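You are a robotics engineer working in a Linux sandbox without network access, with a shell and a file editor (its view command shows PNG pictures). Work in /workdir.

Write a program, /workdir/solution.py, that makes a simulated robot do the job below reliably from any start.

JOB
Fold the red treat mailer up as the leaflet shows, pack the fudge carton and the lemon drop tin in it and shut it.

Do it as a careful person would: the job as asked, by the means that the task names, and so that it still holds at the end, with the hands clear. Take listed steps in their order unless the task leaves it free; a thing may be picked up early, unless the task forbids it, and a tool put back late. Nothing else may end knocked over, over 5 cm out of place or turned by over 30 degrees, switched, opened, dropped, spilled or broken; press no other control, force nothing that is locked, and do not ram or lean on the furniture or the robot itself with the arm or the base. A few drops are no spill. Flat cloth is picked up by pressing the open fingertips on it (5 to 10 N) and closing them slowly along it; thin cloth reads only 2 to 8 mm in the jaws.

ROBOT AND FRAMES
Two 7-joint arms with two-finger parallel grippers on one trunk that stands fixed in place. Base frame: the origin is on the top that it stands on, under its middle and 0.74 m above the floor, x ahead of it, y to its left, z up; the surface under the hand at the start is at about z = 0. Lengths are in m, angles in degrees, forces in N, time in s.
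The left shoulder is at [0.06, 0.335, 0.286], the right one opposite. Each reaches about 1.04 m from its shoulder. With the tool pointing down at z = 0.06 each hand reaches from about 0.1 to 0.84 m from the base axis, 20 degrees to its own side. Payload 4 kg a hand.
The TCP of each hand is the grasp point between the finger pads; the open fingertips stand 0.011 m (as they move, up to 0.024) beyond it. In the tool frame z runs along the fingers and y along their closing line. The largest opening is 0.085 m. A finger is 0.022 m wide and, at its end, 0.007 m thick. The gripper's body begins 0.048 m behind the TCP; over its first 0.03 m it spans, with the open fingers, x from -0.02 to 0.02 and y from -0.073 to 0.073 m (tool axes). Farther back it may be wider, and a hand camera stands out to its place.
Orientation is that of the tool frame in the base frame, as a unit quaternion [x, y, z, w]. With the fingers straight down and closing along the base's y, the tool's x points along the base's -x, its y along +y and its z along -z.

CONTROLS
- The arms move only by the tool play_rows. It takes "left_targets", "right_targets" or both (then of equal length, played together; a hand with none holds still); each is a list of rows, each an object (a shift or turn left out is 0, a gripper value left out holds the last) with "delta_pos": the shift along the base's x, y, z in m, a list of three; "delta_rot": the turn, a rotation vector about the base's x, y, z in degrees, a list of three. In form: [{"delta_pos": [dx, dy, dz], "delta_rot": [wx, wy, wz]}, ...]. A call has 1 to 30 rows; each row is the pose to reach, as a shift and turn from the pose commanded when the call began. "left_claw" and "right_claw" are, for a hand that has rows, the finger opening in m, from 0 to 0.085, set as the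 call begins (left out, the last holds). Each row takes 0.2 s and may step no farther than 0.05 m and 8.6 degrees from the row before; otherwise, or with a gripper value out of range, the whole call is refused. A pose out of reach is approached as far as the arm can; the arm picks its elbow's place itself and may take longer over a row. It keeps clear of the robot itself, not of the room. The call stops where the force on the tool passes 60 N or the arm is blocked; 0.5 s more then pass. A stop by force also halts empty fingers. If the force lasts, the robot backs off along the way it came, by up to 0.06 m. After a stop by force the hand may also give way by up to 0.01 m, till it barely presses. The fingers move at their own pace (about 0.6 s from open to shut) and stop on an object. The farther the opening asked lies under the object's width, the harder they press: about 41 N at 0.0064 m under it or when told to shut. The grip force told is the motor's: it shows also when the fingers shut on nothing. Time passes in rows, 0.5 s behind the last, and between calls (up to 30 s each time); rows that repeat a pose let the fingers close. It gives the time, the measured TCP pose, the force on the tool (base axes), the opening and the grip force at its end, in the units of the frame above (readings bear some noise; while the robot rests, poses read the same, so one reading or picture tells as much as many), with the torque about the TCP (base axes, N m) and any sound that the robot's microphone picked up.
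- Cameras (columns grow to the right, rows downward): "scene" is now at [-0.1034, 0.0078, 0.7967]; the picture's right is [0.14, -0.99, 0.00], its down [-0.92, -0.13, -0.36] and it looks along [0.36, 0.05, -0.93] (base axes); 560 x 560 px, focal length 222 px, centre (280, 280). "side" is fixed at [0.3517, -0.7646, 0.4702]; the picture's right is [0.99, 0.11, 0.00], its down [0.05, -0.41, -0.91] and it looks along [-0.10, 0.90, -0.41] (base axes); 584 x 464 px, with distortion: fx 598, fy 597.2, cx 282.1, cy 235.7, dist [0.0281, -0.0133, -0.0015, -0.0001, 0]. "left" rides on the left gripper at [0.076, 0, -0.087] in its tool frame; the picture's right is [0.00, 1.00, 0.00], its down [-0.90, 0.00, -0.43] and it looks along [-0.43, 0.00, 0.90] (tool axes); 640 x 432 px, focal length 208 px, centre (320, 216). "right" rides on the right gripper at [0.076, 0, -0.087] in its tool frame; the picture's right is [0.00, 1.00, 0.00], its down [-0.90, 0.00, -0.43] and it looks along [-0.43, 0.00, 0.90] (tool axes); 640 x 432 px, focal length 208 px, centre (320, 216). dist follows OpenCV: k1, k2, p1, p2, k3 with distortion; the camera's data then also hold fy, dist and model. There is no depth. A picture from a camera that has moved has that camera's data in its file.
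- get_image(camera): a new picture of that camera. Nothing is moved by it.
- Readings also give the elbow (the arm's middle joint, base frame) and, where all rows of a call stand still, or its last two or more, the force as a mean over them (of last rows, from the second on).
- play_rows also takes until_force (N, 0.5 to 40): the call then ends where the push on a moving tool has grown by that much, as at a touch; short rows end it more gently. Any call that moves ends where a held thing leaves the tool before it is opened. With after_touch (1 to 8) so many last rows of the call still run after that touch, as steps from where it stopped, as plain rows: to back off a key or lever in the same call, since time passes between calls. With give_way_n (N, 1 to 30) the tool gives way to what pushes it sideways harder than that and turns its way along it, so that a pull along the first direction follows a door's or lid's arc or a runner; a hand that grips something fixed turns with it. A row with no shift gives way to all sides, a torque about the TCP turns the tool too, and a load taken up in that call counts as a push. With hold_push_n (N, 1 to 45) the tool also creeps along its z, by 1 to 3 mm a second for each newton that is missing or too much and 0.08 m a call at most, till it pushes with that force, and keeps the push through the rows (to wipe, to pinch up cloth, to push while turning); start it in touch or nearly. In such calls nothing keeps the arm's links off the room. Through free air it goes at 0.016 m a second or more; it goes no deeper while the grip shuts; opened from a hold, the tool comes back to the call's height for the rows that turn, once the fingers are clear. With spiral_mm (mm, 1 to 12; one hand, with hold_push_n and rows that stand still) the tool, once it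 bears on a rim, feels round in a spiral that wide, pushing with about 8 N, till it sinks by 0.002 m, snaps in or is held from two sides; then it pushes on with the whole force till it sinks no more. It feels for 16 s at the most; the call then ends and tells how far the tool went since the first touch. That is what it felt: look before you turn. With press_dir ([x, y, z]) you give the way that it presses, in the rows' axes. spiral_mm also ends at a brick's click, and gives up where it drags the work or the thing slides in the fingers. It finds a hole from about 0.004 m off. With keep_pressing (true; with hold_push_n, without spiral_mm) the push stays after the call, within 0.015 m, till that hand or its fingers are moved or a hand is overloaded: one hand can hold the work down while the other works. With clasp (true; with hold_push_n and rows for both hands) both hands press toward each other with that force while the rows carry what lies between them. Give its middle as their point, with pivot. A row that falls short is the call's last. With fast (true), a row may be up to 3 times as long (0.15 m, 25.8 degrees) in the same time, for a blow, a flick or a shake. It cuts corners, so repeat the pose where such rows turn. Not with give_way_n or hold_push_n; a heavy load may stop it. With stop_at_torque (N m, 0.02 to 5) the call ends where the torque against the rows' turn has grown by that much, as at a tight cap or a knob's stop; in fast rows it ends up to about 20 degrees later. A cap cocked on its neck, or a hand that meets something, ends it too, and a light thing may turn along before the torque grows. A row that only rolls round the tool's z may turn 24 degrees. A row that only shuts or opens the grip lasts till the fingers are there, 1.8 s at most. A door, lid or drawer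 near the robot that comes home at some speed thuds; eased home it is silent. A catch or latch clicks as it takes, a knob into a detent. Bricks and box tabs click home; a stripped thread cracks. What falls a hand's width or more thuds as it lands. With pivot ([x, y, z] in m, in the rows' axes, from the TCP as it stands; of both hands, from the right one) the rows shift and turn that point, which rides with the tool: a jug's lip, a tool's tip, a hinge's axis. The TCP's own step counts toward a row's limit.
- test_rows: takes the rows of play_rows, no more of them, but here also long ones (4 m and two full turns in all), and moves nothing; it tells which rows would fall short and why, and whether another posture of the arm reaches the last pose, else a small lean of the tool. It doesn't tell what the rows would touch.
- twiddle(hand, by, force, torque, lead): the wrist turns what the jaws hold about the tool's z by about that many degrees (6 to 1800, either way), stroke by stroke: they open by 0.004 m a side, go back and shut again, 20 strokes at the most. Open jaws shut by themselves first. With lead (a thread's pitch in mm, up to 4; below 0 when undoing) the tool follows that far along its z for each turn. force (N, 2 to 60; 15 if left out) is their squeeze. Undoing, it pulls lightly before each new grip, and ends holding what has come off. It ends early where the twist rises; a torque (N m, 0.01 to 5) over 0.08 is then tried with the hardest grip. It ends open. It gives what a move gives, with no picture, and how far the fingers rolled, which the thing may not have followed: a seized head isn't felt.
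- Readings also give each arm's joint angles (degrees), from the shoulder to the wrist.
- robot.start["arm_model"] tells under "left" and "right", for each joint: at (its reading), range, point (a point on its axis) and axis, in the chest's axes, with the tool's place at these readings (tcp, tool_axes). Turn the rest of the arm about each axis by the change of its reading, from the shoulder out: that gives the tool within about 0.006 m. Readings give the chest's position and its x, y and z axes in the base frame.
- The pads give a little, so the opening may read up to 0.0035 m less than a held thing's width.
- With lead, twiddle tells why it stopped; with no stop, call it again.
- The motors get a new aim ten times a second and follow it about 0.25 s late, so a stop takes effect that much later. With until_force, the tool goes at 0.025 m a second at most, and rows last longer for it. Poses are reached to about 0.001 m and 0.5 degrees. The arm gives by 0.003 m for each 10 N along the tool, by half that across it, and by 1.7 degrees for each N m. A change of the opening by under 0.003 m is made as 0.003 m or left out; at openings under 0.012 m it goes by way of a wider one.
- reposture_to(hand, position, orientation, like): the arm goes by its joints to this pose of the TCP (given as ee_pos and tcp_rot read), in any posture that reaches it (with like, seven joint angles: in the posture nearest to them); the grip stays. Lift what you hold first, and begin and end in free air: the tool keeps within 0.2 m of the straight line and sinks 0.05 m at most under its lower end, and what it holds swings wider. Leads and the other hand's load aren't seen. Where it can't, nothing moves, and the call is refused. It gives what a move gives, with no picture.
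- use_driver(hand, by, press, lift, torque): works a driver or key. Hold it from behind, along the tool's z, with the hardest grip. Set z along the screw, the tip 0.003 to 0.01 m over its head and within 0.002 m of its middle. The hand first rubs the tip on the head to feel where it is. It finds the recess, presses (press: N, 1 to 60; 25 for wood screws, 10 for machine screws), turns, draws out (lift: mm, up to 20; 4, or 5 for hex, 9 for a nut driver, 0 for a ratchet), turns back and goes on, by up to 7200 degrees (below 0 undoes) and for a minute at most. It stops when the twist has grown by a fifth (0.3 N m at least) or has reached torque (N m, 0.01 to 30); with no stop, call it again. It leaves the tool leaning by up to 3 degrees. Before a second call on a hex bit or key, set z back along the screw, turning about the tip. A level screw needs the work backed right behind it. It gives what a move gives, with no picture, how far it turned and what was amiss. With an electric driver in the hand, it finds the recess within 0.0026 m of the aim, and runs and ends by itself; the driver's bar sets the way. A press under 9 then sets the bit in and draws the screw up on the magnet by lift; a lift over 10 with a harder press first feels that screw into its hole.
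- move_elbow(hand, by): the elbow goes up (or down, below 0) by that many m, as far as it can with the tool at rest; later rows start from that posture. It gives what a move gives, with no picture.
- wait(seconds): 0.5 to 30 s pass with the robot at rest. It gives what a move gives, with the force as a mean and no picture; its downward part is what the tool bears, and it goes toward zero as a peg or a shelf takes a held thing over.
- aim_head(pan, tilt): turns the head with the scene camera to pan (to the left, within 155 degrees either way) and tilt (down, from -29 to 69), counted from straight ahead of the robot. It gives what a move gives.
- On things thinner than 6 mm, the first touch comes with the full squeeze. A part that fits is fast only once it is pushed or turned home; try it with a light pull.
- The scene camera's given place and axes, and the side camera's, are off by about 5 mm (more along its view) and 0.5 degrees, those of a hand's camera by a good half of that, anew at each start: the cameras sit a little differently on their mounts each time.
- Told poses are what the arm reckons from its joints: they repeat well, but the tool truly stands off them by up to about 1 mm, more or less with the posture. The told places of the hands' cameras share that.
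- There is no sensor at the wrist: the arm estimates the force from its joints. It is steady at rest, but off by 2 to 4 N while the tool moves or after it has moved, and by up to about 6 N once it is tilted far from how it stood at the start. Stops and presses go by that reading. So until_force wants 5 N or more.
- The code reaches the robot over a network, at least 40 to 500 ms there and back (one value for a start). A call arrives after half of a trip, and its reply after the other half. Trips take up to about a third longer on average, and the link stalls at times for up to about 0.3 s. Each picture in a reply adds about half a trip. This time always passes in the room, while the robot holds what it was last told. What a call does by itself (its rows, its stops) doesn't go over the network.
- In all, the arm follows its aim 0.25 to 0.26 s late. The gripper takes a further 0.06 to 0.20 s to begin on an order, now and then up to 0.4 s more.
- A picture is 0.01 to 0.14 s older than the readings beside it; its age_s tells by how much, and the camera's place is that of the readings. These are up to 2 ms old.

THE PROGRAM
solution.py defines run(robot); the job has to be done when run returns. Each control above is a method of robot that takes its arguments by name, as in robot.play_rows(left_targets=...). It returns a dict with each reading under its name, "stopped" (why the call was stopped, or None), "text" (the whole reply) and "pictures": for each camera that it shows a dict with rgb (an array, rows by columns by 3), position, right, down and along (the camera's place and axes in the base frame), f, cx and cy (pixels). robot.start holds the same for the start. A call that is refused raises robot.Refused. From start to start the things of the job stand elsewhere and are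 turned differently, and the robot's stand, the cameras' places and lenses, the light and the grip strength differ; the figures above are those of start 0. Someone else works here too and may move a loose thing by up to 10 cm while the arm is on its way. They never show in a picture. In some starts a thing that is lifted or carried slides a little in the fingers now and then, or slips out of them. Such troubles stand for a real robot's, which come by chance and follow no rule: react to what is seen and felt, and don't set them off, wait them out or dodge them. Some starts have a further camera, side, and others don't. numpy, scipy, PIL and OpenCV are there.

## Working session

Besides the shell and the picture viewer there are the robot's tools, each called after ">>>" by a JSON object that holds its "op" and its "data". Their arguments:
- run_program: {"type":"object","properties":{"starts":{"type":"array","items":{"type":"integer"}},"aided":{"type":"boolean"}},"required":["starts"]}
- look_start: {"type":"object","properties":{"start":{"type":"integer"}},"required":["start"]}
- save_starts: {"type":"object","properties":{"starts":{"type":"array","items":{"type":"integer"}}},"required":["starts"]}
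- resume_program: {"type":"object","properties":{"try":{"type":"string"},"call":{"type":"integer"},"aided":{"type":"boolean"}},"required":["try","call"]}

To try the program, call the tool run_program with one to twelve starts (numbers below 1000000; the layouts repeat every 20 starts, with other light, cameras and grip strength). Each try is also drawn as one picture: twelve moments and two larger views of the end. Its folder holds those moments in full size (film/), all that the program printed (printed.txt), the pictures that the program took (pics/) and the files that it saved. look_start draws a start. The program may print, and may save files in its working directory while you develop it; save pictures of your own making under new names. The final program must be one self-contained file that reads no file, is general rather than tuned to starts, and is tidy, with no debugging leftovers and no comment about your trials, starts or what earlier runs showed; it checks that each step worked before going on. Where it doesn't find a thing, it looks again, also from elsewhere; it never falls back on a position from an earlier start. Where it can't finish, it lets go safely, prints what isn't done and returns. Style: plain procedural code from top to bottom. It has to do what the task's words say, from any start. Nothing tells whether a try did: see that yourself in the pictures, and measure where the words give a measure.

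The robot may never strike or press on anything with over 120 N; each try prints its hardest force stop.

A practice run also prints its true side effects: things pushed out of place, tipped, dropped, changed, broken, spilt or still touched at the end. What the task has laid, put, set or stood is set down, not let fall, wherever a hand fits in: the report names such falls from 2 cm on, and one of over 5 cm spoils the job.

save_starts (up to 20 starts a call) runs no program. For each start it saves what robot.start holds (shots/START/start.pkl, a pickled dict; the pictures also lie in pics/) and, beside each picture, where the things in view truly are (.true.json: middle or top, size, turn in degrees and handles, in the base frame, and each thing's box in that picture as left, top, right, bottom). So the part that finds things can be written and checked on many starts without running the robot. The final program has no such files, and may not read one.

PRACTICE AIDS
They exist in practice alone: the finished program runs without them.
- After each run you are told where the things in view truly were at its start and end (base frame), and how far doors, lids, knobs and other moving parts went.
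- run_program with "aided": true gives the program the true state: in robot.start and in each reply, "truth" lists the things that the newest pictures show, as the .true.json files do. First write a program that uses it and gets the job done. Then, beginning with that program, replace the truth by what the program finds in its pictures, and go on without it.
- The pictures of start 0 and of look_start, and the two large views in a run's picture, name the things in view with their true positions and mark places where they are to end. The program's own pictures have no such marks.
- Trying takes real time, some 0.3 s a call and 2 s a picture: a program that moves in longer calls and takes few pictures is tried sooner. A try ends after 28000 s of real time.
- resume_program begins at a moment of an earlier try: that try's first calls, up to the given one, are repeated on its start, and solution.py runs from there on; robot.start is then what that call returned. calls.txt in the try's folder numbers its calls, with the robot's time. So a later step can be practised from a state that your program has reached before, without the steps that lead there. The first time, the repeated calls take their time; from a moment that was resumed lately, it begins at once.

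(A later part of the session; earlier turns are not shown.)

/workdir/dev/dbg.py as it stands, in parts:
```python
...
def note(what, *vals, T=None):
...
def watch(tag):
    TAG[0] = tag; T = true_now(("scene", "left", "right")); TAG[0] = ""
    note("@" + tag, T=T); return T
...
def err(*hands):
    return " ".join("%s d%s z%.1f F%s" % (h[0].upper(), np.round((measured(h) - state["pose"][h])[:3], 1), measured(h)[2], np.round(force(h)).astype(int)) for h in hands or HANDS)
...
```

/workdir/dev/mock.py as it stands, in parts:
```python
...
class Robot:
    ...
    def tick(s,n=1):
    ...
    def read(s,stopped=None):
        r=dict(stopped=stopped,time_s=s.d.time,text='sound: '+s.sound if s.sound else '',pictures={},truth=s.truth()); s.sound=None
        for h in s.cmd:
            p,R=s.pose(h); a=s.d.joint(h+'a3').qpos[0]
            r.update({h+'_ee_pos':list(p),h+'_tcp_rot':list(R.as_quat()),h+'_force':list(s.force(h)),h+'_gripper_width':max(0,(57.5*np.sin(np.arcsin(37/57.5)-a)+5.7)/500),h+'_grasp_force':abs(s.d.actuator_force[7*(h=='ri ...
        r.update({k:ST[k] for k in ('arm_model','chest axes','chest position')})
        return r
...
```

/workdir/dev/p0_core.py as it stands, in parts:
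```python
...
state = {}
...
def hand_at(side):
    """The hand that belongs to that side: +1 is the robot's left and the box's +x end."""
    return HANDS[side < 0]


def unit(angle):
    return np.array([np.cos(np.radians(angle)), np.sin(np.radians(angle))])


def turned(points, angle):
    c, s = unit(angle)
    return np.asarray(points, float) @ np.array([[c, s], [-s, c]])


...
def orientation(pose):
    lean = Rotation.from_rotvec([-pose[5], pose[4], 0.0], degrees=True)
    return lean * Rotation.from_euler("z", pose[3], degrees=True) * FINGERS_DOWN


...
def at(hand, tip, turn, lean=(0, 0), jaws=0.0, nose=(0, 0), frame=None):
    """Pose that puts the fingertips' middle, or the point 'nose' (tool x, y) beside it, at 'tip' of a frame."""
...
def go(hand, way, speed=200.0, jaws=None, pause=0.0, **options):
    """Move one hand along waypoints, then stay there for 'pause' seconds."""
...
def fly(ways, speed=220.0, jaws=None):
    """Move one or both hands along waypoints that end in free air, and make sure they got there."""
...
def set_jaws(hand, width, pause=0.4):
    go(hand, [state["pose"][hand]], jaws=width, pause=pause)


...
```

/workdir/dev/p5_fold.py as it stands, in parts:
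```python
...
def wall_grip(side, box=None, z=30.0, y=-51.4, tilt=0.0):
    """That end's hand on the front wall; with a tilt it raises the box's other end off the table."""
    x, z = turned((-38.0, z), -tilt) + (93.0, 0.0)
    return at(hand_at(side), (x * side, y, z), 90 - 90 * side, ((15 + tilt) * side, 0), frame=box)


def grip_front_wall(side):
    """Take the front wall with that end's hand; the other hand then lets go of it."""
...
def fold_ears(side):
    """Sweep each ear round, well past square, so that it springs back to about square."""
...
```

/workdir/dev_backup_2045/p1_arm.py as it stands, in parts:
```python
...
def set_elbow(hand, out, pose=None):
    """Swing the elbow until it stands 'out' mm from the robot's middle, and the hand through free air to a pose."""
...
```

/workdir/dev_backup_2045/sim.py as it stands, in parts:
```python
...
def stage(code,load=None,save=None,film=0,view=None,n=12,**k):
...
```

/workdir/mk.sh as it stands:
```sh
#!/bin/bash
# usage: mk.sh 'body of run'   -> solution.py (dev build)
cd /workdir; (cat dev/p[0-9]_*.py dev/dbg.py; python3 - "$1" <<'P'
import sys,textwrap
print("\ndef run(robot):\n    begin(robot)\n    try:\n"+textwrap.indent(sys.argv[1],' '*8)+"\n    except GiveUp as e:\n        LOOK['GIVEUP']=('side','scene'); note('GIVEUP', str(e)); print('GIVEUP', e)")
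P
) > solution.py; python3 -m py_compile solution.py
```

```bash
cd /workdir && cat dev/sim.py t.py t3.py; sed -n 1,201p dev/mock.py | cut -c1-220
```

```text
import sys,pickle,time,glob; sys.path.insert(0,'dev')
from mock import *
def program():
    G={}
    for f in sorted(glob.glob('dev/p[0-9]_*.py'))+['dev/dbg.py']: exec(compile(open(f).read(),f,'exec'),G)
    return G
def stage(code,load=None,save=None,film=0,view=None,n=12,**k):
    G=program();R=Robot(**k);R.film=film
    if view: R.view=view
    if load:
        z=pickle.load(open(f'dev/{load}.pkl','rb'));R.load(z[0])
    G['begin'](R);G['R']=R;G['true_box']()
    if load: G['state'].update(z[1])
    t=time.time()
    try: exec(code,G)
    except G['GiveUp'] as e: G['note']('GIVEUP '+str(e))
    if save: pickle.dump((R.save(),{k:v for k,v in G['state'].items() if k not in('robot','reading')}),open(f'dev/{save}.pkl','wb'))
    if R.frames: R.sheet(n)
    print('real %.0f s'%(time.time()-t)); return R
import sys,json,glob; sys.path.insert(0,'dev')
from sim import *
def layout(k):
    T={}
    for f in glob.glob(f'shots/{k}/pics/*.true.json'):
        for t in json.load(open(f))['things']: T[t['name']]=t
    g=lambda n:(1000*T[n]['centre'][0],1000*T[n]['centre'][1],T[n]['yaw'])
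    LEAF[:]=g('mailer leaflet') if 'mailer leaflet' in T else {13:(690,-90,-90),2:(-200,-200,90),4:(-200,0,90)}.get(k,(690,200,-90))
    return dict(box=g('red treat mailer'),items=(g('fudge carton'),g('lemon drop tin')[:2]))
if __name__=='__main__':
  k=int(sys.argv[1])
  R=stage('''
ELB[0]=1;ONLY[0]="^$"
survey();park_items(%d);shove_blank()
fold_front_wall();fold_back_wall();turn_box()'''%(1 if k in(2,4,18) else -1),**layout(k))
from t import *
k=int(sys.argv[1]);L=layout(k);L['curl']=False
R=stage('''
ELB[0]=1;ONLY[0]="^(fw|bw|lid|tf)$"
real=note
def note(w,*v,**k):
    if w[0]=="@" or "GIVE" in w: real(w)
for hand in HANDS: set_elbow(hand,275,lookout(hand,0))
side=1 if %d in (2,4,18) else -1
if %d==18: state["shift"]=np.array([30.,60,0])
park_items(side);place_blank()
for hand in HANDS: set_elbow(hand,275,lookout(hand,0))
fold_front_wall();fold_back_wall();turn_box();fold_all_ears();fold_sides();pack_all(side);fold_wings(side);turn_to_shut(side);shut_lid(side)'''%(k,k),**L)
"""Local stand-in: floating grippers + hinged card. Same call API as the robot (no arms, no pictures)."""
import numpy as np, mujoco, cv2
from scipy.spatial.transform import Rotation as Ro
from PIL import Image
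HT=1.55;LEAF=[623,0,-90]
def mir(P): return [(-x,y) for x,y in P]
def rect(x0,x1,y0,y1): return [(x0,y0),(x1,y0),(x1,y1),(x0,y1)]
EAR=[(90,54),(133,54),(137,58),(137,91),(114,105.5),(90,107)]
WING=[(82,112),(92,113.5),(103,119),(116,132),(131,154),(131,185),(82,202)]
PAN={'floor':(None,rect(-93.3,93.3,-51.4,51.4),None,None,0),
 'fw':('floor',rect(-90,90,-109.4,-51.4),(0,-51.4),(-1,0),180),
 'bw':('floor',rect(-90,90,51.4,109.4),(0,51.4),(1,0),180),
 'lid':('bw',rect(-82,82,109.4,209.1),(0,109.4),(1,0),164),
 'tf':('lid',[(-77,209.1),(77,209.1),(77,245),(71,256),(60,261),(-60,261),(-71,256),(-77,245)],(0,209.1),(1,0),154)}
for n,s in (('r',1),('l',-1)):
    f=(lambda P:P) if s>0 else mir
    PAN[n+'be']=('bw',f(EAR),(90*s,0),(0,-s),53)
    PAN[n+'fe']=('fw',f([(x,-y) for x,y in EAR]),(90*s,0),(0,-s),53)
    PAN[n+'lw']=('lid',f(WING),(82*s,0),(0,-s),90)
    PAN[n+'ow']=('floor',f(rect(93.3,151.3,-53,53)),(93.3*s,0),(0,-s),103)
    PAN[n+'wt']=(n+'ow',f(rect(151.3,158,-49,49)),(151.3*s,0),(0,-s),98)
    PAN[n+'iw']=(n+'wt',f([(158,-48.5),(213.8,-45.5),(213.8,45.5),(158,48.5)]),(158*s,0),(0,-s),97)
def v(*a): return ' '.join('%g'%(x/1000) for x in a)
def xml(box,items,mu):
    leaf='size=".21 .002 .164" pos="%s" quat="%g %g %g %g"'%(v(*LEAF[:2],133),*np.roll(Ro.from_euler('xz',[-36,LEAF[2]],degrees=True).as_quat(),1))
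    A='';
    def body(n):
        nonlocal A
        par,P,h,ax,L=PAN[n]
        A+=f'<mesh name="{n}" vertex="{" ".join(v(x,y,z) for x,y in P for z in (-HT,HT))}"/>'
        s=f'<body name="{n}"'+(f' pos="{v(box[0],box[1],HT)}" euler="0 0 {box[2]}"><freejoint name="box"/>' if par is None else f'><joint name="{n}" pos="{v(*h,0)}" axis="{ax[0]} {ax[1]} 0" range="-10 178" stiffness="{.2
        (x0,y0),(x1,y1)=np.min(P,0),np.max(P,0)
        shape=f'type="box" pos="{v((x0+x1)/2,(y0+y1)/2,0)}" size="{v((x1-x0)/2,(y1-y0)/2,HT)}"' if len(P)==4 and 'iw' not in n else f'type="mesh" mesh="{n}"'
        s+=f'<geom name="{n}" {shape} density="150" friction="{mu}" rgba=".8 .15 .12 1"/>'
        if n[1:]=='iw': s+=f'<geom name="{n}tab" type="box" pos="{v(215.3*(1 if n[0]=="r" else -1),0,0)}" size="{v(1.5,10,HT*.8)}" mass="1e-5" rgba="1 1 1 1" contype="0" conaffinity="6"/>'
        if n=='floor': s+=f'<geom name="floorin" type="box" size="{v(85.2,12,HT)}" mass="1e-5" contype="0" conaffinity="0" rgba=".8 .15 .12 1"/>'
        return s+''.join(body(c) for c in PAN if PAN[c][0]==n)+'</body>'
    B=body('floor');ACT='';EQ='';EX=''
    for n in 'rl': EX+=f'<exclude body1="{n}ow" body2="{n}iw"/><exclude body1="floor" body2="{n}iw"/><pair geom1="floorin" geom2="{n}iwtab" friction="{mu} {mu}" solref=".004 1"/>'
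    for h,bit in (('left',2),('right',4)):
        c=f'contype="{bit}" conaffinity="{7-bit}" rgba=".2 .2 .2 1" mass="0.01"'
        def bx(n,x0,x1,y0,y1,h0,h1,e=''): return f'<geom name="{h}_{n}" type="box" pos="{v((x0+x1)/2,(y0+y1)/2,-(h0+h1)/2)}" size="{v(abs(x1-x0)/2,abs(y1-y0)/2,abs(h1-h0)/2)}" {c} {e}/>'
        def hull(n,P,x):
            nonlocal A
            A+=f'<mesh name="{h}_{n}" vertex="{" ".join(v(xx,y,-hh) for y,hh in P for xx in (-x,x))}"/>'
            return f'<geom name="{h}_{n}" type="mesh" mesh="{h}_{n}" {c} friction="0.6"/>'
        B+=f'<body name="{h}_t" mocap="true"><site name="{h}_t"/></body><body name="{h}" gravcomp="1"><joint type="free" name="{h}" damping="0"/><inertial pos="0 0 0" mass="0.5" diaginertia=".004 .004 .004"/><site name="
        B+=hull('palm',[(-19,49),(19,49),(39,80),(37,100),(-37,100),(-39,80)],12)+f'<geom name="{h}_cyl" type="cylinder" pos="0 0 -.2" size=".038 .1" {c}/>'
        B+=bx('back',-56,-30,-16,16,85,121)+bx('cam',63,98,-15,15,84,113)+bx('stalk',37,70,-8,8,102,122)+bx('vis',37,76,-46,46,135,166)+f'<geom name="{h}_wrist" type="sphere" pos="0 0 -.309" size=".065" {c}/>'
        for k,s in (('a',1),('b',-1)):
            m=lambda P:[(s*y,hh) for y,hh in P]
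            LIM='solimplimit=".95 .99 .001" solreflimit=".005 1"'
            B+=f'<body name="{h}{k}d" gravcomp="1"><joint name="{h}{k}3" pos="{v(0,s*30.6,-83.5)}" axis="{s} 0 0" armature="5e-3" damping=".3"/>'+hull('drv'+k,m([(30,78),(60,82),(60,93),(30,89)]),7)
            B+=f'<body name="{h}{k}c" gravcomp="1"><joint name="{h}{k}4" pos="{v(0,s*62.1,-87.2)}" axis="{s} 0 0" range="-90 0" armature="1e-3" {LIM}/>'+hull('coup'+k,m([(63,37),(73,37),(68,92),(56,92),(54,80)]),17)+'</b
            B+=f'<body gravcomp="1"><joint name="{h}{k}1" pos="{v(0,s*13.2,-77.5)}" axis="{s} 0 0" armature="1e-3" range="-17 50" stiffness=".025" springref="150" damping=".002"/>'+hull('link'+k,m([(46,29),(55,36),(17,82
            B+=f'<body name="{h}{k}f" gravcomp="1"><joint name="{h}{k}2" pos="{v(0,s*50.2,-33.5)}" axis="{s} 0 0" armature="1e-3" range="-55 50"/>'+bx('pad'+k,-11,11,s*42.7,s*49.7,-11,26.5,'friction="1.0" priority="1" so
            EQ+=f'<connect body1="{h}{k}f" body2="{h}{k}c" anchor="{v(0,s*68.2,-40)}" solref=".005 1" solimp=".95 .99 .001"/>'
        EQ+=f'<joint joint1="{h}b3" joint2="{h}a3" polycoef="0 1 0 0 0" solref=".004 1" solimp=".99 .999 .001"/>'
        EX+=''.join(f'<exclude body1="{h}{k}f" body2="{h}{k}c"/>' for k in 'ab')
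        B+='</body>'
        for i,kp in enumerate((5000,5000,3300,34,34,34)):
            ACT+=f'<position site="{h}" refsite="{h}_t" gear="{" ".join("1" if j==i else "0" for j in range(6))}" kp="{kp}"/>'
        ACT+=f'<position joint="{h}a3" kp="60" forcerange="-4 4"/>'
    (cx,cy,ca),(tx,ty)=items
    B+=f'<body name="carton" pos="{v(cx,cy,9)}" euler="0 0 {ca}"><freejoint/><geom name="carton" type="box" size="{v(47.5,21,9)}" mass=".06" friction="{mu}" rgba=".1 .1 .6 1"/></body><body name="tin" pos="{v(tx,ty,8.5)}"
    for n in 'rl': EQ+=f'<connect name="{n}tab" body1="{n}iw" body2="floor" anchor="0 0 0" active="false" solref=".01 1"/>'
    return f'<mujoco><option timestep="0.002" integrator="implicitfast" cone="elliptic" impratio="10" noslip_iterations="4"><flag multiccd="enable"/></option><default><geom solref=".006 1" solimp=".95 .99 .001"/></defaul
import pickle
ST=pickle.load(open('shots/0/start.pkl','rb'));AM=ST['arm_model']
def fk(h,q):
    M=AM[h];R=np.eye(3);t=np.array(ST['chest position']);P=[];A=[]
    for a,z,p,ax in zip(q,M['at'],np.array(M['point']),np.array(M['axis'])):
        w=R@p+t;P.append(w);A.append(R@ax);R=R@cv2.Rodrigues(ax*np.radians(a-z))[0];t=w-R@p
    return R@M['tcp']+t,R@np.array(M['tool_axes']).T,np.array(P),np.array(A)
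def ik(h,q,p,Rg,n=3):
    for _ in range(n):
        t,R,P,A=fk(h,q);e=np.r_[p-t,cv2.Rodrigues(Rg.as_matrix()@R.T)[0].ravel()];J=np.r_[np.cross(A,t-P).T,A.T]
        q=q+np.degrees(J.T@np.linalg.solve(J@J.T+1e-5*np.eye(6),e))
    return q
class Refused(Exception): pass
class Robot:
    Refused=Refused
    def __init__(s,box=(285,-105,0),items=((200,-360,0),(400,-360)),mu=0.45,keep=0.58,iso=1.0,curl=True):
        s.m=m=mujoco.MjModel.from_xml_string(xml(box,items,mu)); s.d=d=mujoco.MjData(m)
        if not curl:
            for h in ('left','right'):
                for k in 'ab': m.joint(h+k+'4').range[0]=-.002
        s.J=[n for n in PAN if n!='floor']; s.qa=np.array([m.joint(n).qposadr[0] for n in s.J]); s.mx=np.zeros(len(s.J)); s.keep=keep; s.iso=iso
        s.elb=dict.fromkeys(AM,(999,-999,999));s.cmd={};s.w={};s.wc={};s.log=[];s.touch={};s.frames=[]
        s.q={h:np.array(ST[h+'_joint angles']) for h in AM}
        for h in ('left','right'):
            s.cmd[h]=(np.array(ST[h+'_ee_pos']),Ro.from_quat([0,1,0,0])); a=m.joint(h).qposadr[0]; d.qpos[a:a+7]=[*ST[h+'_ee_pos'],0,0,1,0]; s.w[h]=s.wc[h]=.085
            a=m.joint(h).dofadr[0]; m.dof_damping[a:a+6]=[90,90,90,.7,.7,.7]
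        s.aim=dict(s.cmd); s.tick(10); s.start=s.read()
    def save(s): return dict(arm=dict(s.q),q=s.d.qpos.copy(),t=s.d.time,sp=s.m.qpos_spring.copy(),mx=s.mx.copy(),cmd=dict(s.cmd),w=dict(s.w),eq=s.d.eq_active.copy(),ed=s.m.eq_data.copy())
    def load(s,z):
        s.q=dict(z['arm']);s.d.qpos[:]=z['q'];s.d.time=z['t'];s.m.qpos_spring[:]=z['sp'];s.mx=z['mx'].copy();s.cmd=dict(z['cmd']);s.aim=dict(s.cmd);s.w=dict(z['w']);s.wc=dict(s.w);s.d.eq_active[:]=z['eq'];s.m.eq_data[:]=
    def ang(s): return dict(zip(s.J,np.degrees(s.d.qpos[s.qa])))
    def tick(s,n=1):
        m,d=s.m,s.d
        for _ in range(n):
            for i,h in enumerate(('left','right')):
                d.mocap_pos[i]=s.aim[h][0]; d.mocap_quat[i]=np.roll(s.aim[h][1].as_quat(),1)
                s.wc[h]+=np.clip(s.w[h]-s.wc[h],-.003,.003)
                d.ctrl[7*i+6]=np.arcsin(37/57.5)-np.arcsin((s.wc[h]*500-5.7-(2 if s.wc[h]<.001 else 0))/57.5)
            mujoco.mj_step(m,d,10)
            q=np.degrees(d.qpos[s.qa]);q0=np.degrees(m.qpos_spring[s.qa]); s.mx=np.maximum(s.mx,q)
            e=q-q0; lim=16.5+(1-s.keep)*np.where(e>0,np.maximum(q,s.mx*s.iso),s.mx*s.iso)
            q0+=np.sign(e)*(np.maximum(abs(e)-lim,0)+np.maximum(np.minimum(abs(e),lim)-.82*lim,0)*.02/2.5); m.qpos_spring[s.qa]=np.radians(q0)
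            for k,sg in (('r',1),('l',-1)):
                E=m.equality(k+'tab').id
                if not d.eq_active[E] and q[s.J.index(k+'iw')]>50:
                    b=d.body(k+'iw');f=d.body('floor');p=f.xmat.reshape(3,3).T@(b.xpos+b.xmat.reshape(3,3)@[sg*.2138,0,0]-f.xpos)
                    if abs(p[0]-sg*.0866)<.0015 and p[2]<.0036 and s.latch: m.eq_data[E][:6]=[sg*.2138,0,0,sg*.0866,0,.0031]; d.eq_active[E]=1; s.sound='a click'
            for h in s.cmd:
                for k in 'ab':
                    c=-np.degrees(d.joint(h+k+'4').qpos[0])
                    if c>3: s.touch[(h+'_'+k,'CURL')]=max(s.touch.get((h+'_'+k,'CURL'),0),c)
            for i in range(d.ncon):
                a,b=m.geom(d.contact[i].geom1).name,m.geom(d.contact[i].geom2).name
                if '_' in a+b:
                    f=np.zeros(6);mujoco.mj_contactForce(m,d,i,f);k=tuple(sorted((a,b),key=lambda n:'_' not in n))
                    if f[0]>.05 and a[:4]!=b[:4]: s.touch[k]=max(s.touch.get(k,0),f[0])
    sound=None; latch=True; elb={'left':(999,-999,999),'right':(999,-999,999)}
    def pose(s,h): b=s.d.body(h); return b.xpos.copy(),Ro.from_quat(np.roll(b.xquat,-1))
    def force(s,h):
        i=7*(h=='right'); return -s.aim[h][1].apply(s.d.actuator_force[i:i+3])
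    def read(s,stopped=None):
        r=dict(stopped=stopped,time_s=s.d.time,text='sound: '+s.sound if s.sound else '',pictures={},truth=s.truth()); s.sound=None
        for h in s.cmd:
            p,R=s.pose(h); a=s.d.joint(h+'a3').qpos[0]
            r.update({h+'_ee_pos':list(p),h+'_tcp_rot':list(R.as_quat()),h+'_force':list(s.force(h)),h+'_gripper_width':max(0,(57.5*np.sin(np.arcsin(37/57.5)-a)+5.7)/500),h+'_grasp_force':abs(s.d.actuator_force[7*(h=='ri
        r.update({k:ST[k] for k in ('arm_model','chest axes','chest position')})
        return r
    def truth(s):
        T=[]
        for n,b in (('red treat mailer','floor'),('fudge carton','carton'),('lemon drop tin','tin')):
            b=s.d.body(b);M=b.xmat.reshape(3,3);T.append(dict(name=n,centre=list(np.round(b.xpos,4)),yaw=round(np.degrees(np.arctan2(M[1,0],M[0,0])),1),tilt=round(np.degrees(np.arccos(min(1,M[2,2]))))))
        return T+[dict(name=n,now=a) for n,a in s.ang().items()]
    def get_image(s,camera): return dict(stopped=None,text='',pictures={},truth=s.truth())
    def reposture_to(s,hand,position,orientation,like):
        q0=s.q[hand];q1=s.q[hand]=ik(hand,np.array(like),np.array(position),Ro.from_quat(orientation));n=int(25+abs(q1-q0).max()*2.5);p0=s.aim[hand][0];dev=0
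        for t in np.linspace(0,1,n):
            p,R=fk(hand,q0+(q1-q0)*t)[:2];s.aim[hand]=(p,Ro.from_matrix(R));s.tick();dev=max(dev,np.linalg.norm(p-p0-(position-p0)*t))
        s.touch[(hand+'_swing','mm')]=1000*dev;s.cmd[hand]=s.aim[hand]=(np.array(position),Ro.from_quat(orientation));s.tick(15);return s.read()
    def aim_head(s,**k): return s.read()
    def wait(s,seconds): s.tick(int(seconds*50)+20); return s.read()
    def play_rows(s,left_targets=None,right_targets=None,left_claw=None,right_claw=None,until_force=None,hold_push_n=None,press_dir=None,fast=False):
        T={h:t for h,t in (('left',left_targets),('right',right_targets)) if t}
        for h,w in (('left',left_claw),('right',right_claw)):
            if w is not None: assert h in T and 0<=w<=.085; s.w[h]=w
        P={h:[s.cmd[h]]+[(s.cmd[h][0]+r['delta_pos'],Ro.from_rotvec(r['delta_rot'],degrees=True)*s.cmd[h][1]) for r in T[h]] for h in T}
        n=len(next(iter(T.values()))); assert 1<=n<=30 and all(len(t)==n for t in T.values())
        for h in T:
            for a,b in zip(P[h],P[h][1:]):
                assert np.linalg.norm(a[0]-b[0])<=.05 and np.degrees((b[1]*a[1].inv()).magnitude())<=8.6,'row too long'
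                w=1000*b[0]+b[1].apply([0,0,-310]);dd=np.linalg.norm(w-(60,335 if h=='left' else -335,286))
                if dd<260: k=(h+'_wrist','HOLE');s.touch[k]=max(s.touch.get(k,0),261-dd)
                if abs(w[1])>355: k=(h+'_wrist','WIDE');s.touch[k]=max(s.touch.get(k,0),abs(w[1])-354)
            P[h]+=[P[h][-1]]*3
        off=np.zeros(3);F0={h:s.force(h) for h in T};stop=None
        for i in range(n+3):
            k=10 if not until_force else max(10,int(max(np.linalg.norm(P[h][i+1][0]-P[h][i][0]) for h in T)/.0005))
            for j in range(k):
                for h in T:
                    (p0,R0),(p1,R1)=P[h][i:i+2];t=(j+1)/k
                    if hold_push_n: off+=np.array(press_dir)*np.clip((hold_push_n+s.force(h)@press_dir)*.002,-.016,.016)*.02
                    s.aim[h]=(p0+(p1-p0)*t+off,Ro.from_rotvec((R1*R0.inv()).as_rotvec()*t)*R0)
                s.tick()
                for h in T:
                    if np.linalg.norm(s.force(h))>60: stop='force'
                    if until_force and np.linalg.norm(s.force(h)-F0[h])>until_force: stop='touch'
                if stop: break
            for h in T:
                s.q[h]=q=ik(h,s.q[h],*s.aim[h]);e=abs(fk(h,q)[2][3][1])*1000;lo,hi=np.array(AM[h]['range']).T;o=np.maximum(lo+3-q,q-hi+3)
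                e=fk(h,q)[2][3][1]*(1000 if h=='left' else -1000);s.elb[h]=(min(s.elb[h][0],e),max(s.elb[h][1],e),min(s.elb[h][2],q[5]))
                pass
                if o.max()>0: k=(h+'_q%d'%(o.argmax()+1),'LIMIT');s.touch[k]=max(s.touch.get(k,0),o.max()+1)
            if stop: break
            if s.film and i%s.film==s.film-1: s.snap()
        for h in s.cmd: s.cmd[h]=s.aim[h]=(s.pose(h)[0],s.aim[h][1]) if stop else s.aim[h]
        s.tick(10); return s.read(stop)
    film=0; view=(-90,15)
    def snap(s,label=''):
        m,d=s.m,s.d;f=d.body('floor');M=f.xmat.reshape(3,3);yaw=np.arctan2(M[1,0],M[0,0]);az,el=np.radians(s.view[:2]);az+=yaw
        e=np.array([np.cos(az)*np.cos(el),np.sin(az)*np.cos(el),np.sin(el)]);r=np.array([-np.sin(az),np.cos(az),0]);u=np.cross(e,r);sc=s.view[2] if len(s.view)>2 else 1.0
        c=np.array([*f.xpos[:2],.085/sc])+(M@np.array(s.view[3])/1000 if len(s.view)>3 else 0);im=np.full((260,380,3),235,np.uint8);L=[]
        for g in range(4,m.ngeom):
            t=m.geom_type[g];z=m.geom_size[g]
            if t==7: i=m.geom_dataid[g];V=m.mesh_vert[m.mesh_vertadr[i]:m.mesh_vertadr[i]+m.mesh_vertnum[i]]
            elif t==6: V=np.array([(a,b,k) for a in(-1,1) for b in(-1,1) for k in(-1,1)])*z
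            elif t==5: V=np.array([(z[0]*np.cos(a),z[0]*np.sin(a),k*z[1]) for a in np.arange(12)*np.pi/6 for k in(-1,1)])
            else: continue
            V=V@d.geom_xmat[g].reshape(3,3).T+d.geom_xpos[g]-c;n=m.geom(g).name
            L.append(((V@e).mean()-(n=='floor'),cv2.convexHull((16*np.c_[190+V@r*1000*sc,130-V@u*1000*sc]).astype(np.int32)),(90,140,220) if n.startswith('left_') else (90,200,120) if n.startswith('right_') else tuple(in
        for _,H,col in sorted(L,key=lambda a:a[0]):
            o=im.copy();cv2.fillConvexPoly(o,H,col,16,4);im=cv2.addWeighted(o,.55,im,.45,0);cv2.polylines(im,[H],True,(0,0,0),1,16,4)
        cv2.putText(im,'%.1f %s'%(d.time,label),(3,12),0,.42,(0,0,0));s.frames.append(im)
    def sheet(s,n=12,cols=4,last=0):
        F=[s.frames[i] for i in np.unique(np.linspace(0,len(s.frames)-1,n).astype(int))];F+=[F[0]*0]*(-len(F)%cols)
        Image.fromarray(np.vstack([np.hstack(F[i:i+cols]) for i in range(0,len(F),cols)])).save('v.png')
```

```bash
cd /workdir && sed -n 12,27p runs/062_start2/calls.txt | cut -c1-330; nproc
```

```text
12 15.7 s get_image
13 16.0 s get_image
14 16.3 s get_image
15 22.7 s play_rows
16 22.9 s get_image
17 26.6 s play_rows
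18 28.1 s play_rows
19 30.4 s play_rows
20 32.3 s play_rows
21 32.5 s get_image
22 34.1 s play_rows
23 35.0 s play_rows
24 35.9 s play_rows
25 36.1 s get_image
26 36.3 s get_image
2
```

```bash
cd /workdir && ls runs/062_start2 runs/062_start2/film runs/062_start2/pics | head -60; cat runs/061_start2/notes.txt 2>/dev/null | head -12; head -12 runs/061_start2/printed.txt
```

```text
runs/062_start2:
calls.txt
film
film.png
looks.jsonl
notes.txt
pics
printed.txt
solution.py

runs/062_start2/film:
00_0s.png
01_8s.png
02_14s.png
03_15s.png
04_15s.png
05_16s.png
06_16s.png
07_16s.png
08_23s.png
09_32s.png
10_36s.png
11_36s.png

runs/062_start2/pics:
000_left.json
000_left.png
000_right.json
000_right.png
000_scene.json
000_scene.png
000_side.json
000_side.png
005_left.json
005_left.png
006_right.json
006_right.png
009_scene.json
009_scene.png
010_left.json
010_left.png
011_right.json
011_right.png
012_scene.json
012_scene.png
013_scene.json
013_scene.png
014_scene.json
014_scene.png
015_scene.json
015_scene.png
016_scene.json
016_scene.png
019_left.json
019_left.png
025_scene.json
025_scene.png
029_side.json
029_side.png
030_scene.json
   8 survey   | elb L[27 69] R[-27  69] q7 155 155
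  14 survey   | elb L[29 70] R[-29  70] q7 -29 -29
  18 hover left carton 42 | off 0.0 0.0 0.0 tilt 0  | elb L[19 61] R[-29  70] q7 18 -29
  22 picked 42.2 | elb L[18 56] R[-29  70] q7 27 -29
     > stopped in row 4 (left hand): the force on the tool changed by as much
  27 lowered L d[0. 0. 0.] z26.4 F[ 0 -1  0] | elb L[23 45] R[-29  70] q7 17 -29
  29 parked  | elb L[24 49] R[-29  70] q7 16 -29
  33 hover left tin 6 | off 0.0 0.0 0.0 tilt 0  | elb L[19 68] R[-29  70] q7 12 -29
  36 picked 50.3 | elb L[14 64] R[-29  70] q7 16 -29
     > stopped in row 4 (left hand): the force on the tool changed by as much
  40 lowered L d[0. 0. 0.] z28.0 F[0 0 1] | elb L[27 64] R[-29  70] q7 28 -29
  43 parked  | elb L[27 67] R[-29  70] q7 20 -29
```

View /workdir/runs/062_start2/film.png

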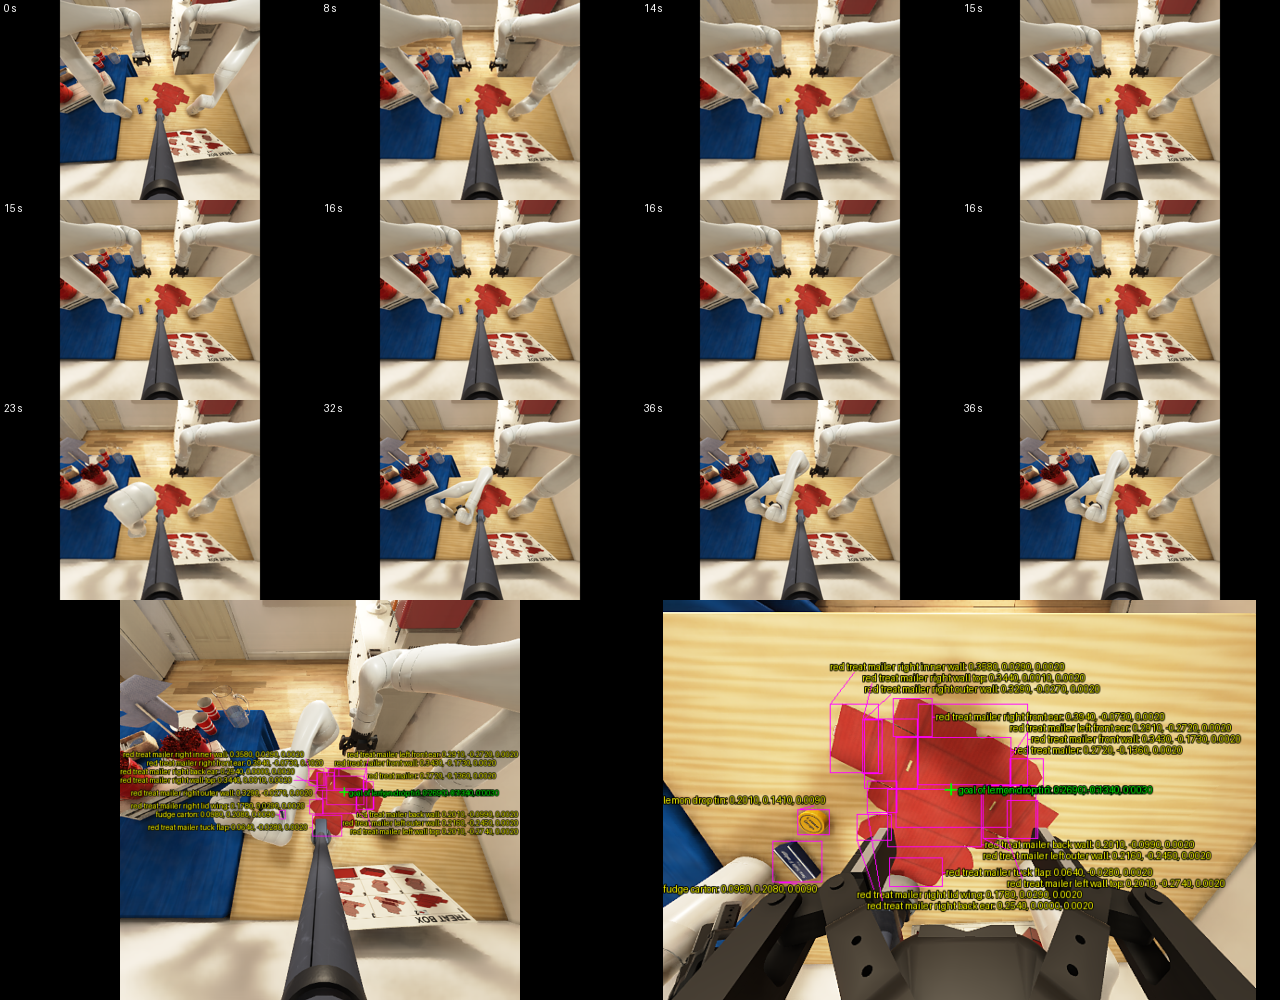

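```bash
cd /workdir && cat > t8.py <<'E'
from t import *
PRE='''
def preset(**a):
    for n,v in a.items():
        i=R.J.index(n);R.d.qpos[R.qa[i]]=R.m.qpos_spring[R.qa[i]]=np.radians(v);R.mx[i]=v/0.58
    R.tick(30)
def quiet(*keep):
    real=note
    globals()["note"]=lambda w,*v,**k: real(w,*v,**k) if any(x in w for x in keep+("GIVE",)) else None
'''
if __name__=='__main__':
  for bw in map(int,sys.argv[1:]):
    LEAF[:]=(900,0,-90)
    R=stage(PRE+'''
ONLY[0]="^(fw|bw|.be|.fe)$";quiet("ear")
preset(fw=88,bw=%d,tf=50)
fly({"left":[at("left",(170,-60,200),0,(15,0))]})
grip_front_wall(1)
set_elbow("right", 190, at("right",(-170,-60,200),180,(-15,0)))
watch("before ears")
fold_ears(-1)'''%bw,box=(410,30,90),curl=False)
E
python3 t8.py 68 74 80 86 2>&1 | cut -c1-260
```

```text
  26 #0 @before ears  | off -0.0 0.1 0.0 tilt 0 bw=66 fw=90 || Rswing~mm:48
  33 #0 GIVEUP the right hand was stopped: force  | off 9.9 -3.5 -0.4 tilt 1 bw=106 fw=90 lbe=20 || Rbkb~lbe:39 Lcyl~tf:8 Rpadb~lbe:53
real 5 s
  26 #0 @before ears  | off 0.1 0.0 0.0 tilt 0 bw=72 fw=90 || Rswing~mm:48
  36 #0 ear R d[ 0.1 -0.5  0.4] z45.4 F[ 0 -2  1] | off 1.6 1.3 -1.0 tilt 0 bw=74 fw=90 lbe=147 || Rbkb~lbe:1 Rpadb~lbe:2 Rpada~lbe:4 Rcoupa~llw:3
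  47 #0 ear R d[-0.3 -0.4  0.2] z52.4 F[-2 -2  0] | off 0.3 -0.9 0.5 tilt 0 bw=74 fw=90 lbe=87 lfe=161 || Rpada~lbe:2 Rbka~lfe:1 Rpada~lfe:2 Rpadb~lfe:3 Rbkb~lfe:3
  49 #0 @ears  | off 0.4 -0.1 0.1 tilt 0 bw=74 fw=90 lbe=87 lfe=97 || Rbkb~lfe:2 Rpadb~lfe:1
real 7 s
  26 #0 @before ears  | off -0.0 0.1 0.0 tilt 0 bw=79 fw=90 || Rswing~mm:48
  36 #0 ear R d[ 0.2 -1.3  0.4] z45.3 F[ 1 -5  1] | off 4.2 2.2 -2.5 tilt 1 bw=74 fw=90 lbe=141 || Rbkb~lbe:1 Rpadb~lbe:2 Rpada~lbe:7 Rcoupa~llw:6
  47 #0 ear R d[-0.3 -0.3  0.1] z52.4 F[-2 -2  0] | off 1.3 -0.9 0.5 tilt 0 bw=82 fw=90 lbe=82 lfe=161 || Rcoupa~llw:2 Rpada~lbe:3 Rpadb~lbe:1 Rbka~lfe:1 Rpada~lfe:2 Rpadb~lfe:3 Rbkb~lfe:3
  49 #0 @ears  | off 1.3 -0.1 0.1 tilt 0 bw=82 fw=90 lbe=82 lfe=97 || Rbkb~lfe:2 Rpadb~lfe:1
real 8 s
  26 #0 @before ears  | off 0.0 0.0 0.0 tilt 0 bw=86 fw=90 || Rswing~mm:48
  36 #0 ear R d[ 0.2 -1.4  0.5] z45.4 F[ 1 -5  1] | off 5.2 3.3 -4.0 tilt 1 bw=79 fw=91 lbe=139 || Rbkb~lbe:1 Rpadb~lbe:3 Rpada~lbe:12 Rcoupa~llw:6 Rcoupb~lfe:2
  47 #0 ear R d[-0.3 -0.3  0.1] z52.4 F[-2 -2  0] | off 1.1 -0.9 0.5 tilt 0 bw=88 fw=90 lbe=81 lfe=161 || Rcoupa~llw:3 Rpada~lbe:2 Rpadb~lbe:1 Rbka~lfe:1 Rpada~lfe:2 Rpadb~lfe:3 Rbkb~lfe:3
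  49 #0 @ears  | off 1.2 -0.1 0.1 tilt 0 bw=88 fw=90 lbe=81 lfe=97 || Rbkb~lfe:2 Rcoupa~llw:1 Rpadb~lfe:1
real 8 s
```

```bash
cd /workdir && cat > t9.py <<'E'
from t8 import *
import itertools
LEAF[:]=(900,0,-90)
VAR=open('ear_var.py').read()
def trial(bw,dx=0,dy=0,verbose=0,film=0,mu=.45,side=-1):
    R=stage(PRE+VAR+'''
ONLY[0]="^(fw|bw|.be|.fe)$";quiet("ear","step");side=%d;hand=hand_at(side);H=hand_at(-side)
preset(fw=88,bw=%d,tf=50)
state["box"]=state["box"]+(0,0,0)
for h,p in ((H,wall_grip(-side,z=90)),(hand,at(hand,(175*side,-20,120),90-90*side,(25*side,0)))):
    a=R.m.joint(h).qposadr[0];rot=orientation(p);R.d.qpos[a:a+7]=[*p[:3]/1000,*np.roll(rot.as_quat(),1)];R.cmd[h]=R.aim[h]=(p[:3]/1000,rot);state["pose"][h]=p;R.w[h]=.03
R.tick(40)
go(H,[wall_grip(-side)],100.);set_jaws(H,0,.6);R.touch.clear()
state["box"][:2]+=turned((%f*side,%f),90)
state["folds"]={"back":R.ang()["bw"]}
back_ear(side,%d)'''%(side,bw,dx,dy,verbose),box=(410,30,90),curl=False,film=film,mu=mu,view=(0,80,1.8,(-90,20,-40)))
if __name__=='__main__':
    for a in sys.argv[1:]: trial(*eval(a+','))
E
cat > ear_var.py <<'E'
def ear_pose(side, end, angle, clear=0.0, z=29.0):
    along, normal = unit(angle), unit(angle - 90)
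    reach = np.interp(angle, [40, 100, 150], [38, 26, 36]) if end > 0 else 36
    x, y = np.array([90.0, -57.0 if end > 0 else -51.4]) + reach * along + (np.abs(normal) @ (11, 7) + 1.5 + clear) * normal
    lean = (46, np.interp(angle, [0, 70], [0, -15])) if end > 0 else (14, 3)
    return at(hand_at(side), (x * side, -y * end, z), 90 - 90 * side, (lean[0] * side, lean[1]))
def back_ear(side,verbose):
    hand=hand_at(side)
    fly({hand: [at(hand,(175*side,78,29),90-90*side,(38*side,0)), ear_pose(side, 1, 0, 14)]},jaws={hand:0})
    way=[ear_pose(side, 1, angle) for angle in np.linspace(0, 160, 14)]
    if verbose:
        for a,p in zip(np.linspace(0, 160, 14),way): go(hand,[p],70.);note("step",a)
    else: go(hand,way,70.,pause=3)
    note("ear",err(hand))
E
python3 t9.py 68,0,0,1 80,0,0,1 2>&1 | cut -c1-200 | sed 's/Rq[0-9]~LIMIT:[0-9]*//g;s/Lq[0-9]~LIMIT:[0-9]*//g'
```

```text
  10 #0 step 0.0 | off 4.0 0.2 -1.7 tilt 1 bw=83 fw=91 lbe=9 ||   Rbkb~lbe:30
  11 #0 step 12.3 | off 4.0 0.1 -1.7 tilt 1 bw=92 fw=91 lbe=11 || Rbkb~lbe:30 
  12 #0 step 24.6 | off 4.2 0.0 -1.6 tilt 0 bw=99 fw=91 lbe=13 || Rbkb~lbe:26 
  13 #0 step 36.9 | off 4.1 -0.2 -1.4 tilt 0 bw=106 fw=90 lbe=15 || Rbkb~lbe:25 Lcyl~tf:2 
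  14 #0 step 49.2 | off 4.7 -0.8 -1.1 tilt 1 bw=109 fw=91 lbe=19 || Lcyl~tf:3 Rbkb~lbe:33 
  15 #0 step 61.5 | off 6.4 -1.5 -1.1 tilt 1 bw=108 fw=91 lbe=25 || Lcyl~tf:3 Rbkb~lbe:40 
  16 #0 step 73.8 | off 8.9 -1.9 -1.7 tilt 2 bw=108 fw=91 lbe=30 || Lcyl~tf:2 Rbkb~lbe:51 Rpadb~lbe:52 
  16 #0 GIVEUP the right hand was stopped: force  | off 10.7 -2.7 -0.9 tilt 2 bw=105 fw=90 lbe=29 || Lcyl~tf:3 Rbkb~lbe:51 Rpadb~lbe:59 
real 2 s
   8 #0 step 0.0 | off -0.1 -0.3 0.2 tilt 0 bw=80 fw=90 lbe=9 ||   Rbkb~lbe:1
   9 #0 step 12.3 | off -0.2 -0.6 0.3 tilt 0 bw=82 fw=90 lbe=15 || Rbkb~lbe:1 
  10 #0 step 24.6 | off -0.2 -0.7 0.4 tilt 0 bw=83 fw=90 lbe=23 || Rbkb~lbe:1 
  11 #0 step 36.9 | off -0.2 -0.8 0.5 tilt 0 bw=85 fw=90 lbe=32 || Rbkb~lbe:1 
  12 #0 step 49.2 | off 0.0 -0.9 0.4 tilt 0 bw=87 fw=90 lbe=42 || Rbkb~lbe:1 
  13 #0 step 61.5 | off 0.3 -0.7 0.3 tilt 0 bw=87 fw=90 lbe=53 || Rbkb~lbe:1 Rpadb~lbe:2 
  14 #0 step 73.8 | off 0.6 -0.4 0.0 tilt 0 bw=88 fw=90 lbe=66 || Rpadb~lbe:2 
  15 #0 step 86.2 | off 0.8 0.0 -0.2 tilt 0 bw=88 fw=90 lbe=79 || Rpadb~lbe:2 
  16 #0 step 98.5 | off 0.9 0.2 -0.4 tilt 0 bw=88 fw=90 lbe=88 || Rpadb~lbe:2 
  17 #0 step 110.8 | off 1.2 -0.2 -0.2 tilt 1 bw=91 fw=91 lbe=99 || Rpadb~lbe:2 Rpada~lbe:4 
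  18 #0 step 123.1 | off 1.8 -0.5 -0.4 tilt 1 bw=92 fw=92 lbe=116 || Rpada~lbe:7 
  19 #0 step 135.4 | off 3.0 1.4 -1.7 tilt 1 bw=91 fw=92 lbe=125 || Rpada~lbe:5 Rcoupa~llw:3 
  20 #0 step 147.7 | off 3.5 1.9 -2.6 tilt 1 bw=84 fw=91 lbe=132 || Rcoupa~llw:6 Rpada~lbe:4 
  21 #0 step 160.0 | off 4.6 3.2 -3.7 tilt 1 bw=77 fw=90 lbe=139 || Rcoupa~llw:4 Rpada~lbe:2 
  21 #0 ear R d[ 0.2 -1.5  0.5] z45.5 F[ 0 -6  1] | off 4.6 3.2 -3.7 tilt 1 bw=77 fw=90 lbe=139 || 
real 3 s
```

```bash
cd /workdir && ./mk.sh 'true_box(); ONLY[0]="^(fw|bw|.be|.fe|lid|.lw|.ow)$"
set_elbow("right", 190)
hand, side = "right", -1
def outside(y, z, lean): return at(hand, (175 * side, y, z), 90 - 90 * side, (lean * side, 0))
fly({hand: over(hand, outside(-20, 70, 25), 110)}, jaws={hand: 0})
fly({hand: [outside(78, 29, 38)]})
note("a", err(hand), T=true_now(("right","side")))
fly({hand: [ear_pose(side, 1, 0, 14)]})
note("b", err(hand), T=true_now(("right","side")))
for a in np.linspace(0, 160, 14)[:9]:
    go(hand, [ear_pose(side, 1, a)], 70.0)
    note("step", a, err(hand), T=true_now(("right","side")))'; sed -n 130,145p runs/062_start4/calls.txt
```

```text
130 206.4 s get_image
131 206.6 s get_image
132 206.7 s get_image
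133 208.9 s play_rows
134 210.1 s play_rows
135 211.5 s play_rows
136 215.7 s play_rows
137 217.5 s play_rows
138 222.2 s reposture_to
139 222.3 s get_image
140 222.5 s get_image
141 222.6 s get_image
142 226.1 s play_rows
143 227.8 s play_rows
144 234.2 s play_rows
145 236.3 s play_rows
```

>>> {"op": "resume_program", "data": {"try": "062_start4", "call": 137, "aided": true}}

```text
start 4: the program ran to its end; ended at 239 s after 36 calls; force stops 0; side effects: treat box front is still touched; treat box left back ear is still touched; picture: runs/063_start4/film.png
truly, at the start (base frame, m): red treat mailer middle [0.285, -0.172, 0.002], turned 70.0 degrees; fudge carton middle [0.381, 0.161, 0.009], turned 78.0 degrees; red treat mailer inside top [0.281, -0.171, 0.003], turned 70.0 degrees; lemon drop tin middle [0.249, 0.097, 0.009], turned -16.0 degrees; red treat mailer left front ear middle [0.321, -0.305, 0.002], turned to -0.0 degrees (shut 90.0, open 0.0); red treat mailer front wall middle [0.36, -0.2, 0.002], turned to 0.0 degrees (shut 90.0, open 0.0); red treat mailer right inner wall middle [0.349, 0.003, 0.002], turned to -0.0 degrees (shut 90.0, open 0.0); red treat mailer right wall top middle [0.339, -0.027, 0.002], turned to -0.0 degrees (shut 90.0, open 0.0); red treat mailer right front ear middle [0.398, -0.094, 0.002], turned to -0.0 degrees (shut 90.0, open 0.0); red treat mailer right outer wall middle [0.327, -0.057, 0.002], turned to -0.0 degrees (shut 90.0, open 0.0); red treat mailer left outer wall middle [0.243, -0.287, 0.002], turned to -0.0 degrees (shut 90.0, open 0.0); red treat mailer left wall top middle [0.232, -0.317, 0.002], turned to -0.0 degrees (shut 90.0, open 0.0); red treat mailer left inner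 wall middle [0.221, -0.347, 0.002], turned to -0.0 degrees (shut 90.0, open 0.0); red treat mailer right back ear middle [0.25, -0.039, 0.002], turned to 0.0 degrees (shut 90.0, open 0.0); red treat mailer left back ear middle [0.172, -0.25, 0.002], turned to 0.0 degrees (shut 90.0, open 0.0); red treat mailer back wall middle [0.209, -0.144, 0.002], turned to -0.0 degrees (shut 90.0, open 0.0)
truly, at the end (base frame, m): red treat mailer middle [0.409, 0.03, 0.002], turned 90.0 degrees; fudge carton middle [0.443, 0.32, 0.009], turned 180.0 degrees; red treat mailer inside top [0.405, 0.03, 0.003], turned 90.0 degrees; lemon drop tin middle [0.335, 0.32, 0.009], turned 33.0 degrees; red treat mailer left back ear middle [0.381, -0.061, 0.028], turned to 87.5 degrees (shut 90.0, open 0.0); red treat mailer left outer wall middle [0.409, -0.093, 0.002], turned to -0.1 degrees (shut 90.0, open 0.0); red treat mailer right front ear middle [0.466, 0.141, 0.029], turned to -13.1 degrees (shut 90.0, open 0.0); red treat mailer left wall top middle [0.409, -0.125, 0.002], turned to 1.1 degrees (shut 90.0, open 0.0); red treat mailer front wall middle [0.461, 0.029, 0.03], turned to 89.9 degrees (shut 90.0, open 0.0); red treat mailer left lid wing middle [0.361, -0.073, 0.11], turned to 0.2 degrees (shut 90.0, open 0.0); red treat mailer left front ear middle [0.466, -0.082, 0.029], turned to -13.1 degrees (shut 90.0, open 0.0); red treat mailer left inner wall middle [0.409, -0.157, 0.002], turned to 0.3 degrees (shut 90.0, open 0.0); red treat mailer right outer wall middle [0.41, 0.152, 0.002], turned to 0.4 degrees (shut 90.0, open 0.0); red treat mailer right back ear middle [0.359, 0.142, 0.029], turned to -0.4 degrees (shut 90.0, open 0.0); red treat mailer right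 wall top middle [0.41, 0.184, 0.002], turned to -0.3 degrees (shut 90.0, open 0.0); red treat mailer right lid wing middle [0.362, 0.133, 0.11], turned to 0.3 degrees (shut 90.0, open 0.0)
truly, parts that move: red treat mailer left front ear turns from 90 (shut) to 0 (open) degrees: -0 at the start, -27.9 to 0.2 on the way, -13.1 at the end; red treat mailer front wall turns from 90 (shut) to 0 (open) degrees: 0 at the start, 0 to 146.8 on the way, 89.9 at the end; red treat mailer right inner wall turns from 90 (shut) to 0 (open) degrees: -0 at the start, -0 to 0.4 on the way, 0.4 at the end; red treat mailer right wall top turns from 90 (shut) to 0 (open) degrees: -0 at the start, -0.4 to -0 on the way, -0.3 at the end; red treat mailer right front ear turns from 90 (shut) to 0 (open) degrees: -0 at the start, -27.9 to -0 on the way, -13.1 at the end; red treat mailer right outer wall turns from 90 (shut) to 0 (open) degrees: -0 at the start, -0 to 1.4 on the way, 0.4 at the end; red treat mailer left outer wall turns from 90 (shut) to 0 (open) degrees: -0 at the start, -1.3 to 1 on the way, -0.1 at the end; red treat mailer left wall top turns from 90 (shut) to 0 (open) degrees: -0 at the start, -0 to 1.5 on the way, 1.1 at the end
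```

```bash
cd /workdir; cut -c1-200 runs/063_start4/notes.txt
```

```text
 227 #6 a R d[ 0.5  0.4 -0.3] z47.6 F[0 0 1] | off 0.0 0.0 0.0 tilt 0 bw=77 fw=90 rfe=-13
 228 #9 b R d[ 0.6 -0.2  0.3] z46.0 F[-1  0  0] | off 0.0 0.0 0.0 tilt 0 bw=77 fw=90 lfe=-13 rfe=-13
 230 #12 step 0.0 R d[-0.3  0.7 -0.1] z45.6 F[-1 -1  0] | off 0.0 0.0 0.0 tilt 0 bw=82 fw=90 lbe=8 lfe=-13 rfe=-13
 231 #15 step 12.3 R d[-0.4 -0.3 -0.1] z45.6 F[0 0 0] | off 0.0 0.0 1.0 tilt 0 bw=87 fw=90 lbe=10 lfe=-13 rfe=-13
 232 #18 step 24.6 R d[-0.3  0.4  0. ] z45.6 F[-2  0 -1] | off 0.0 -1.0 1.0 tilt 0 fw=90 lbe=14 lfe=-13 rfe=-13
 233 #21 step 36.9 R d[-0.7  0.2  0.1] z45.6 F[-2 -1  0] | off 0.0 -1.0 1.0 tilt 0 fw=90 lbe=20 lfe=-13 rfe=-13
 234 #24 step 49.2 R d[-0.9 -1.6  0.6] z45.9 F[-3 -3  1] | off 0.0 -2.0 1.0 tilt 0 fw=90 lbe=27 lfe=-13 rfe=-13
 235 #27 step 61.5 R d[-0.8 -1.8  0.6] z45.7 F[-3 -2  1] | off 1.0 -1.0 1.0 tilt 0 fw=90 lbe=40 lfe=-13 rfe=-13
 236 #30 step 73.8 R d[-0.5 -0.6  0.1] z45.1 F[-3 -2  0] | off 0.0 0.0 0.0 tilt 0 fw=90 lbe=61 lfe=-13 rfe=-13
 237 #33 step 86.2 R d[-0.1 -0.4  0. ] z45.0 F[-2 -1  0] | off -0.0 1.0 0.0 tilt 0 fw=90 lbe=77 lfe=-13 rfe=-13
 238 #36 step 98.5 R d[-0.3 -0.3  0.2] z45.2 F[-1 -1  0] | off 1.0 1.0 0.0 tilt 0 fw=90 lbe=88 lfe=-13 rfe=-13
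```

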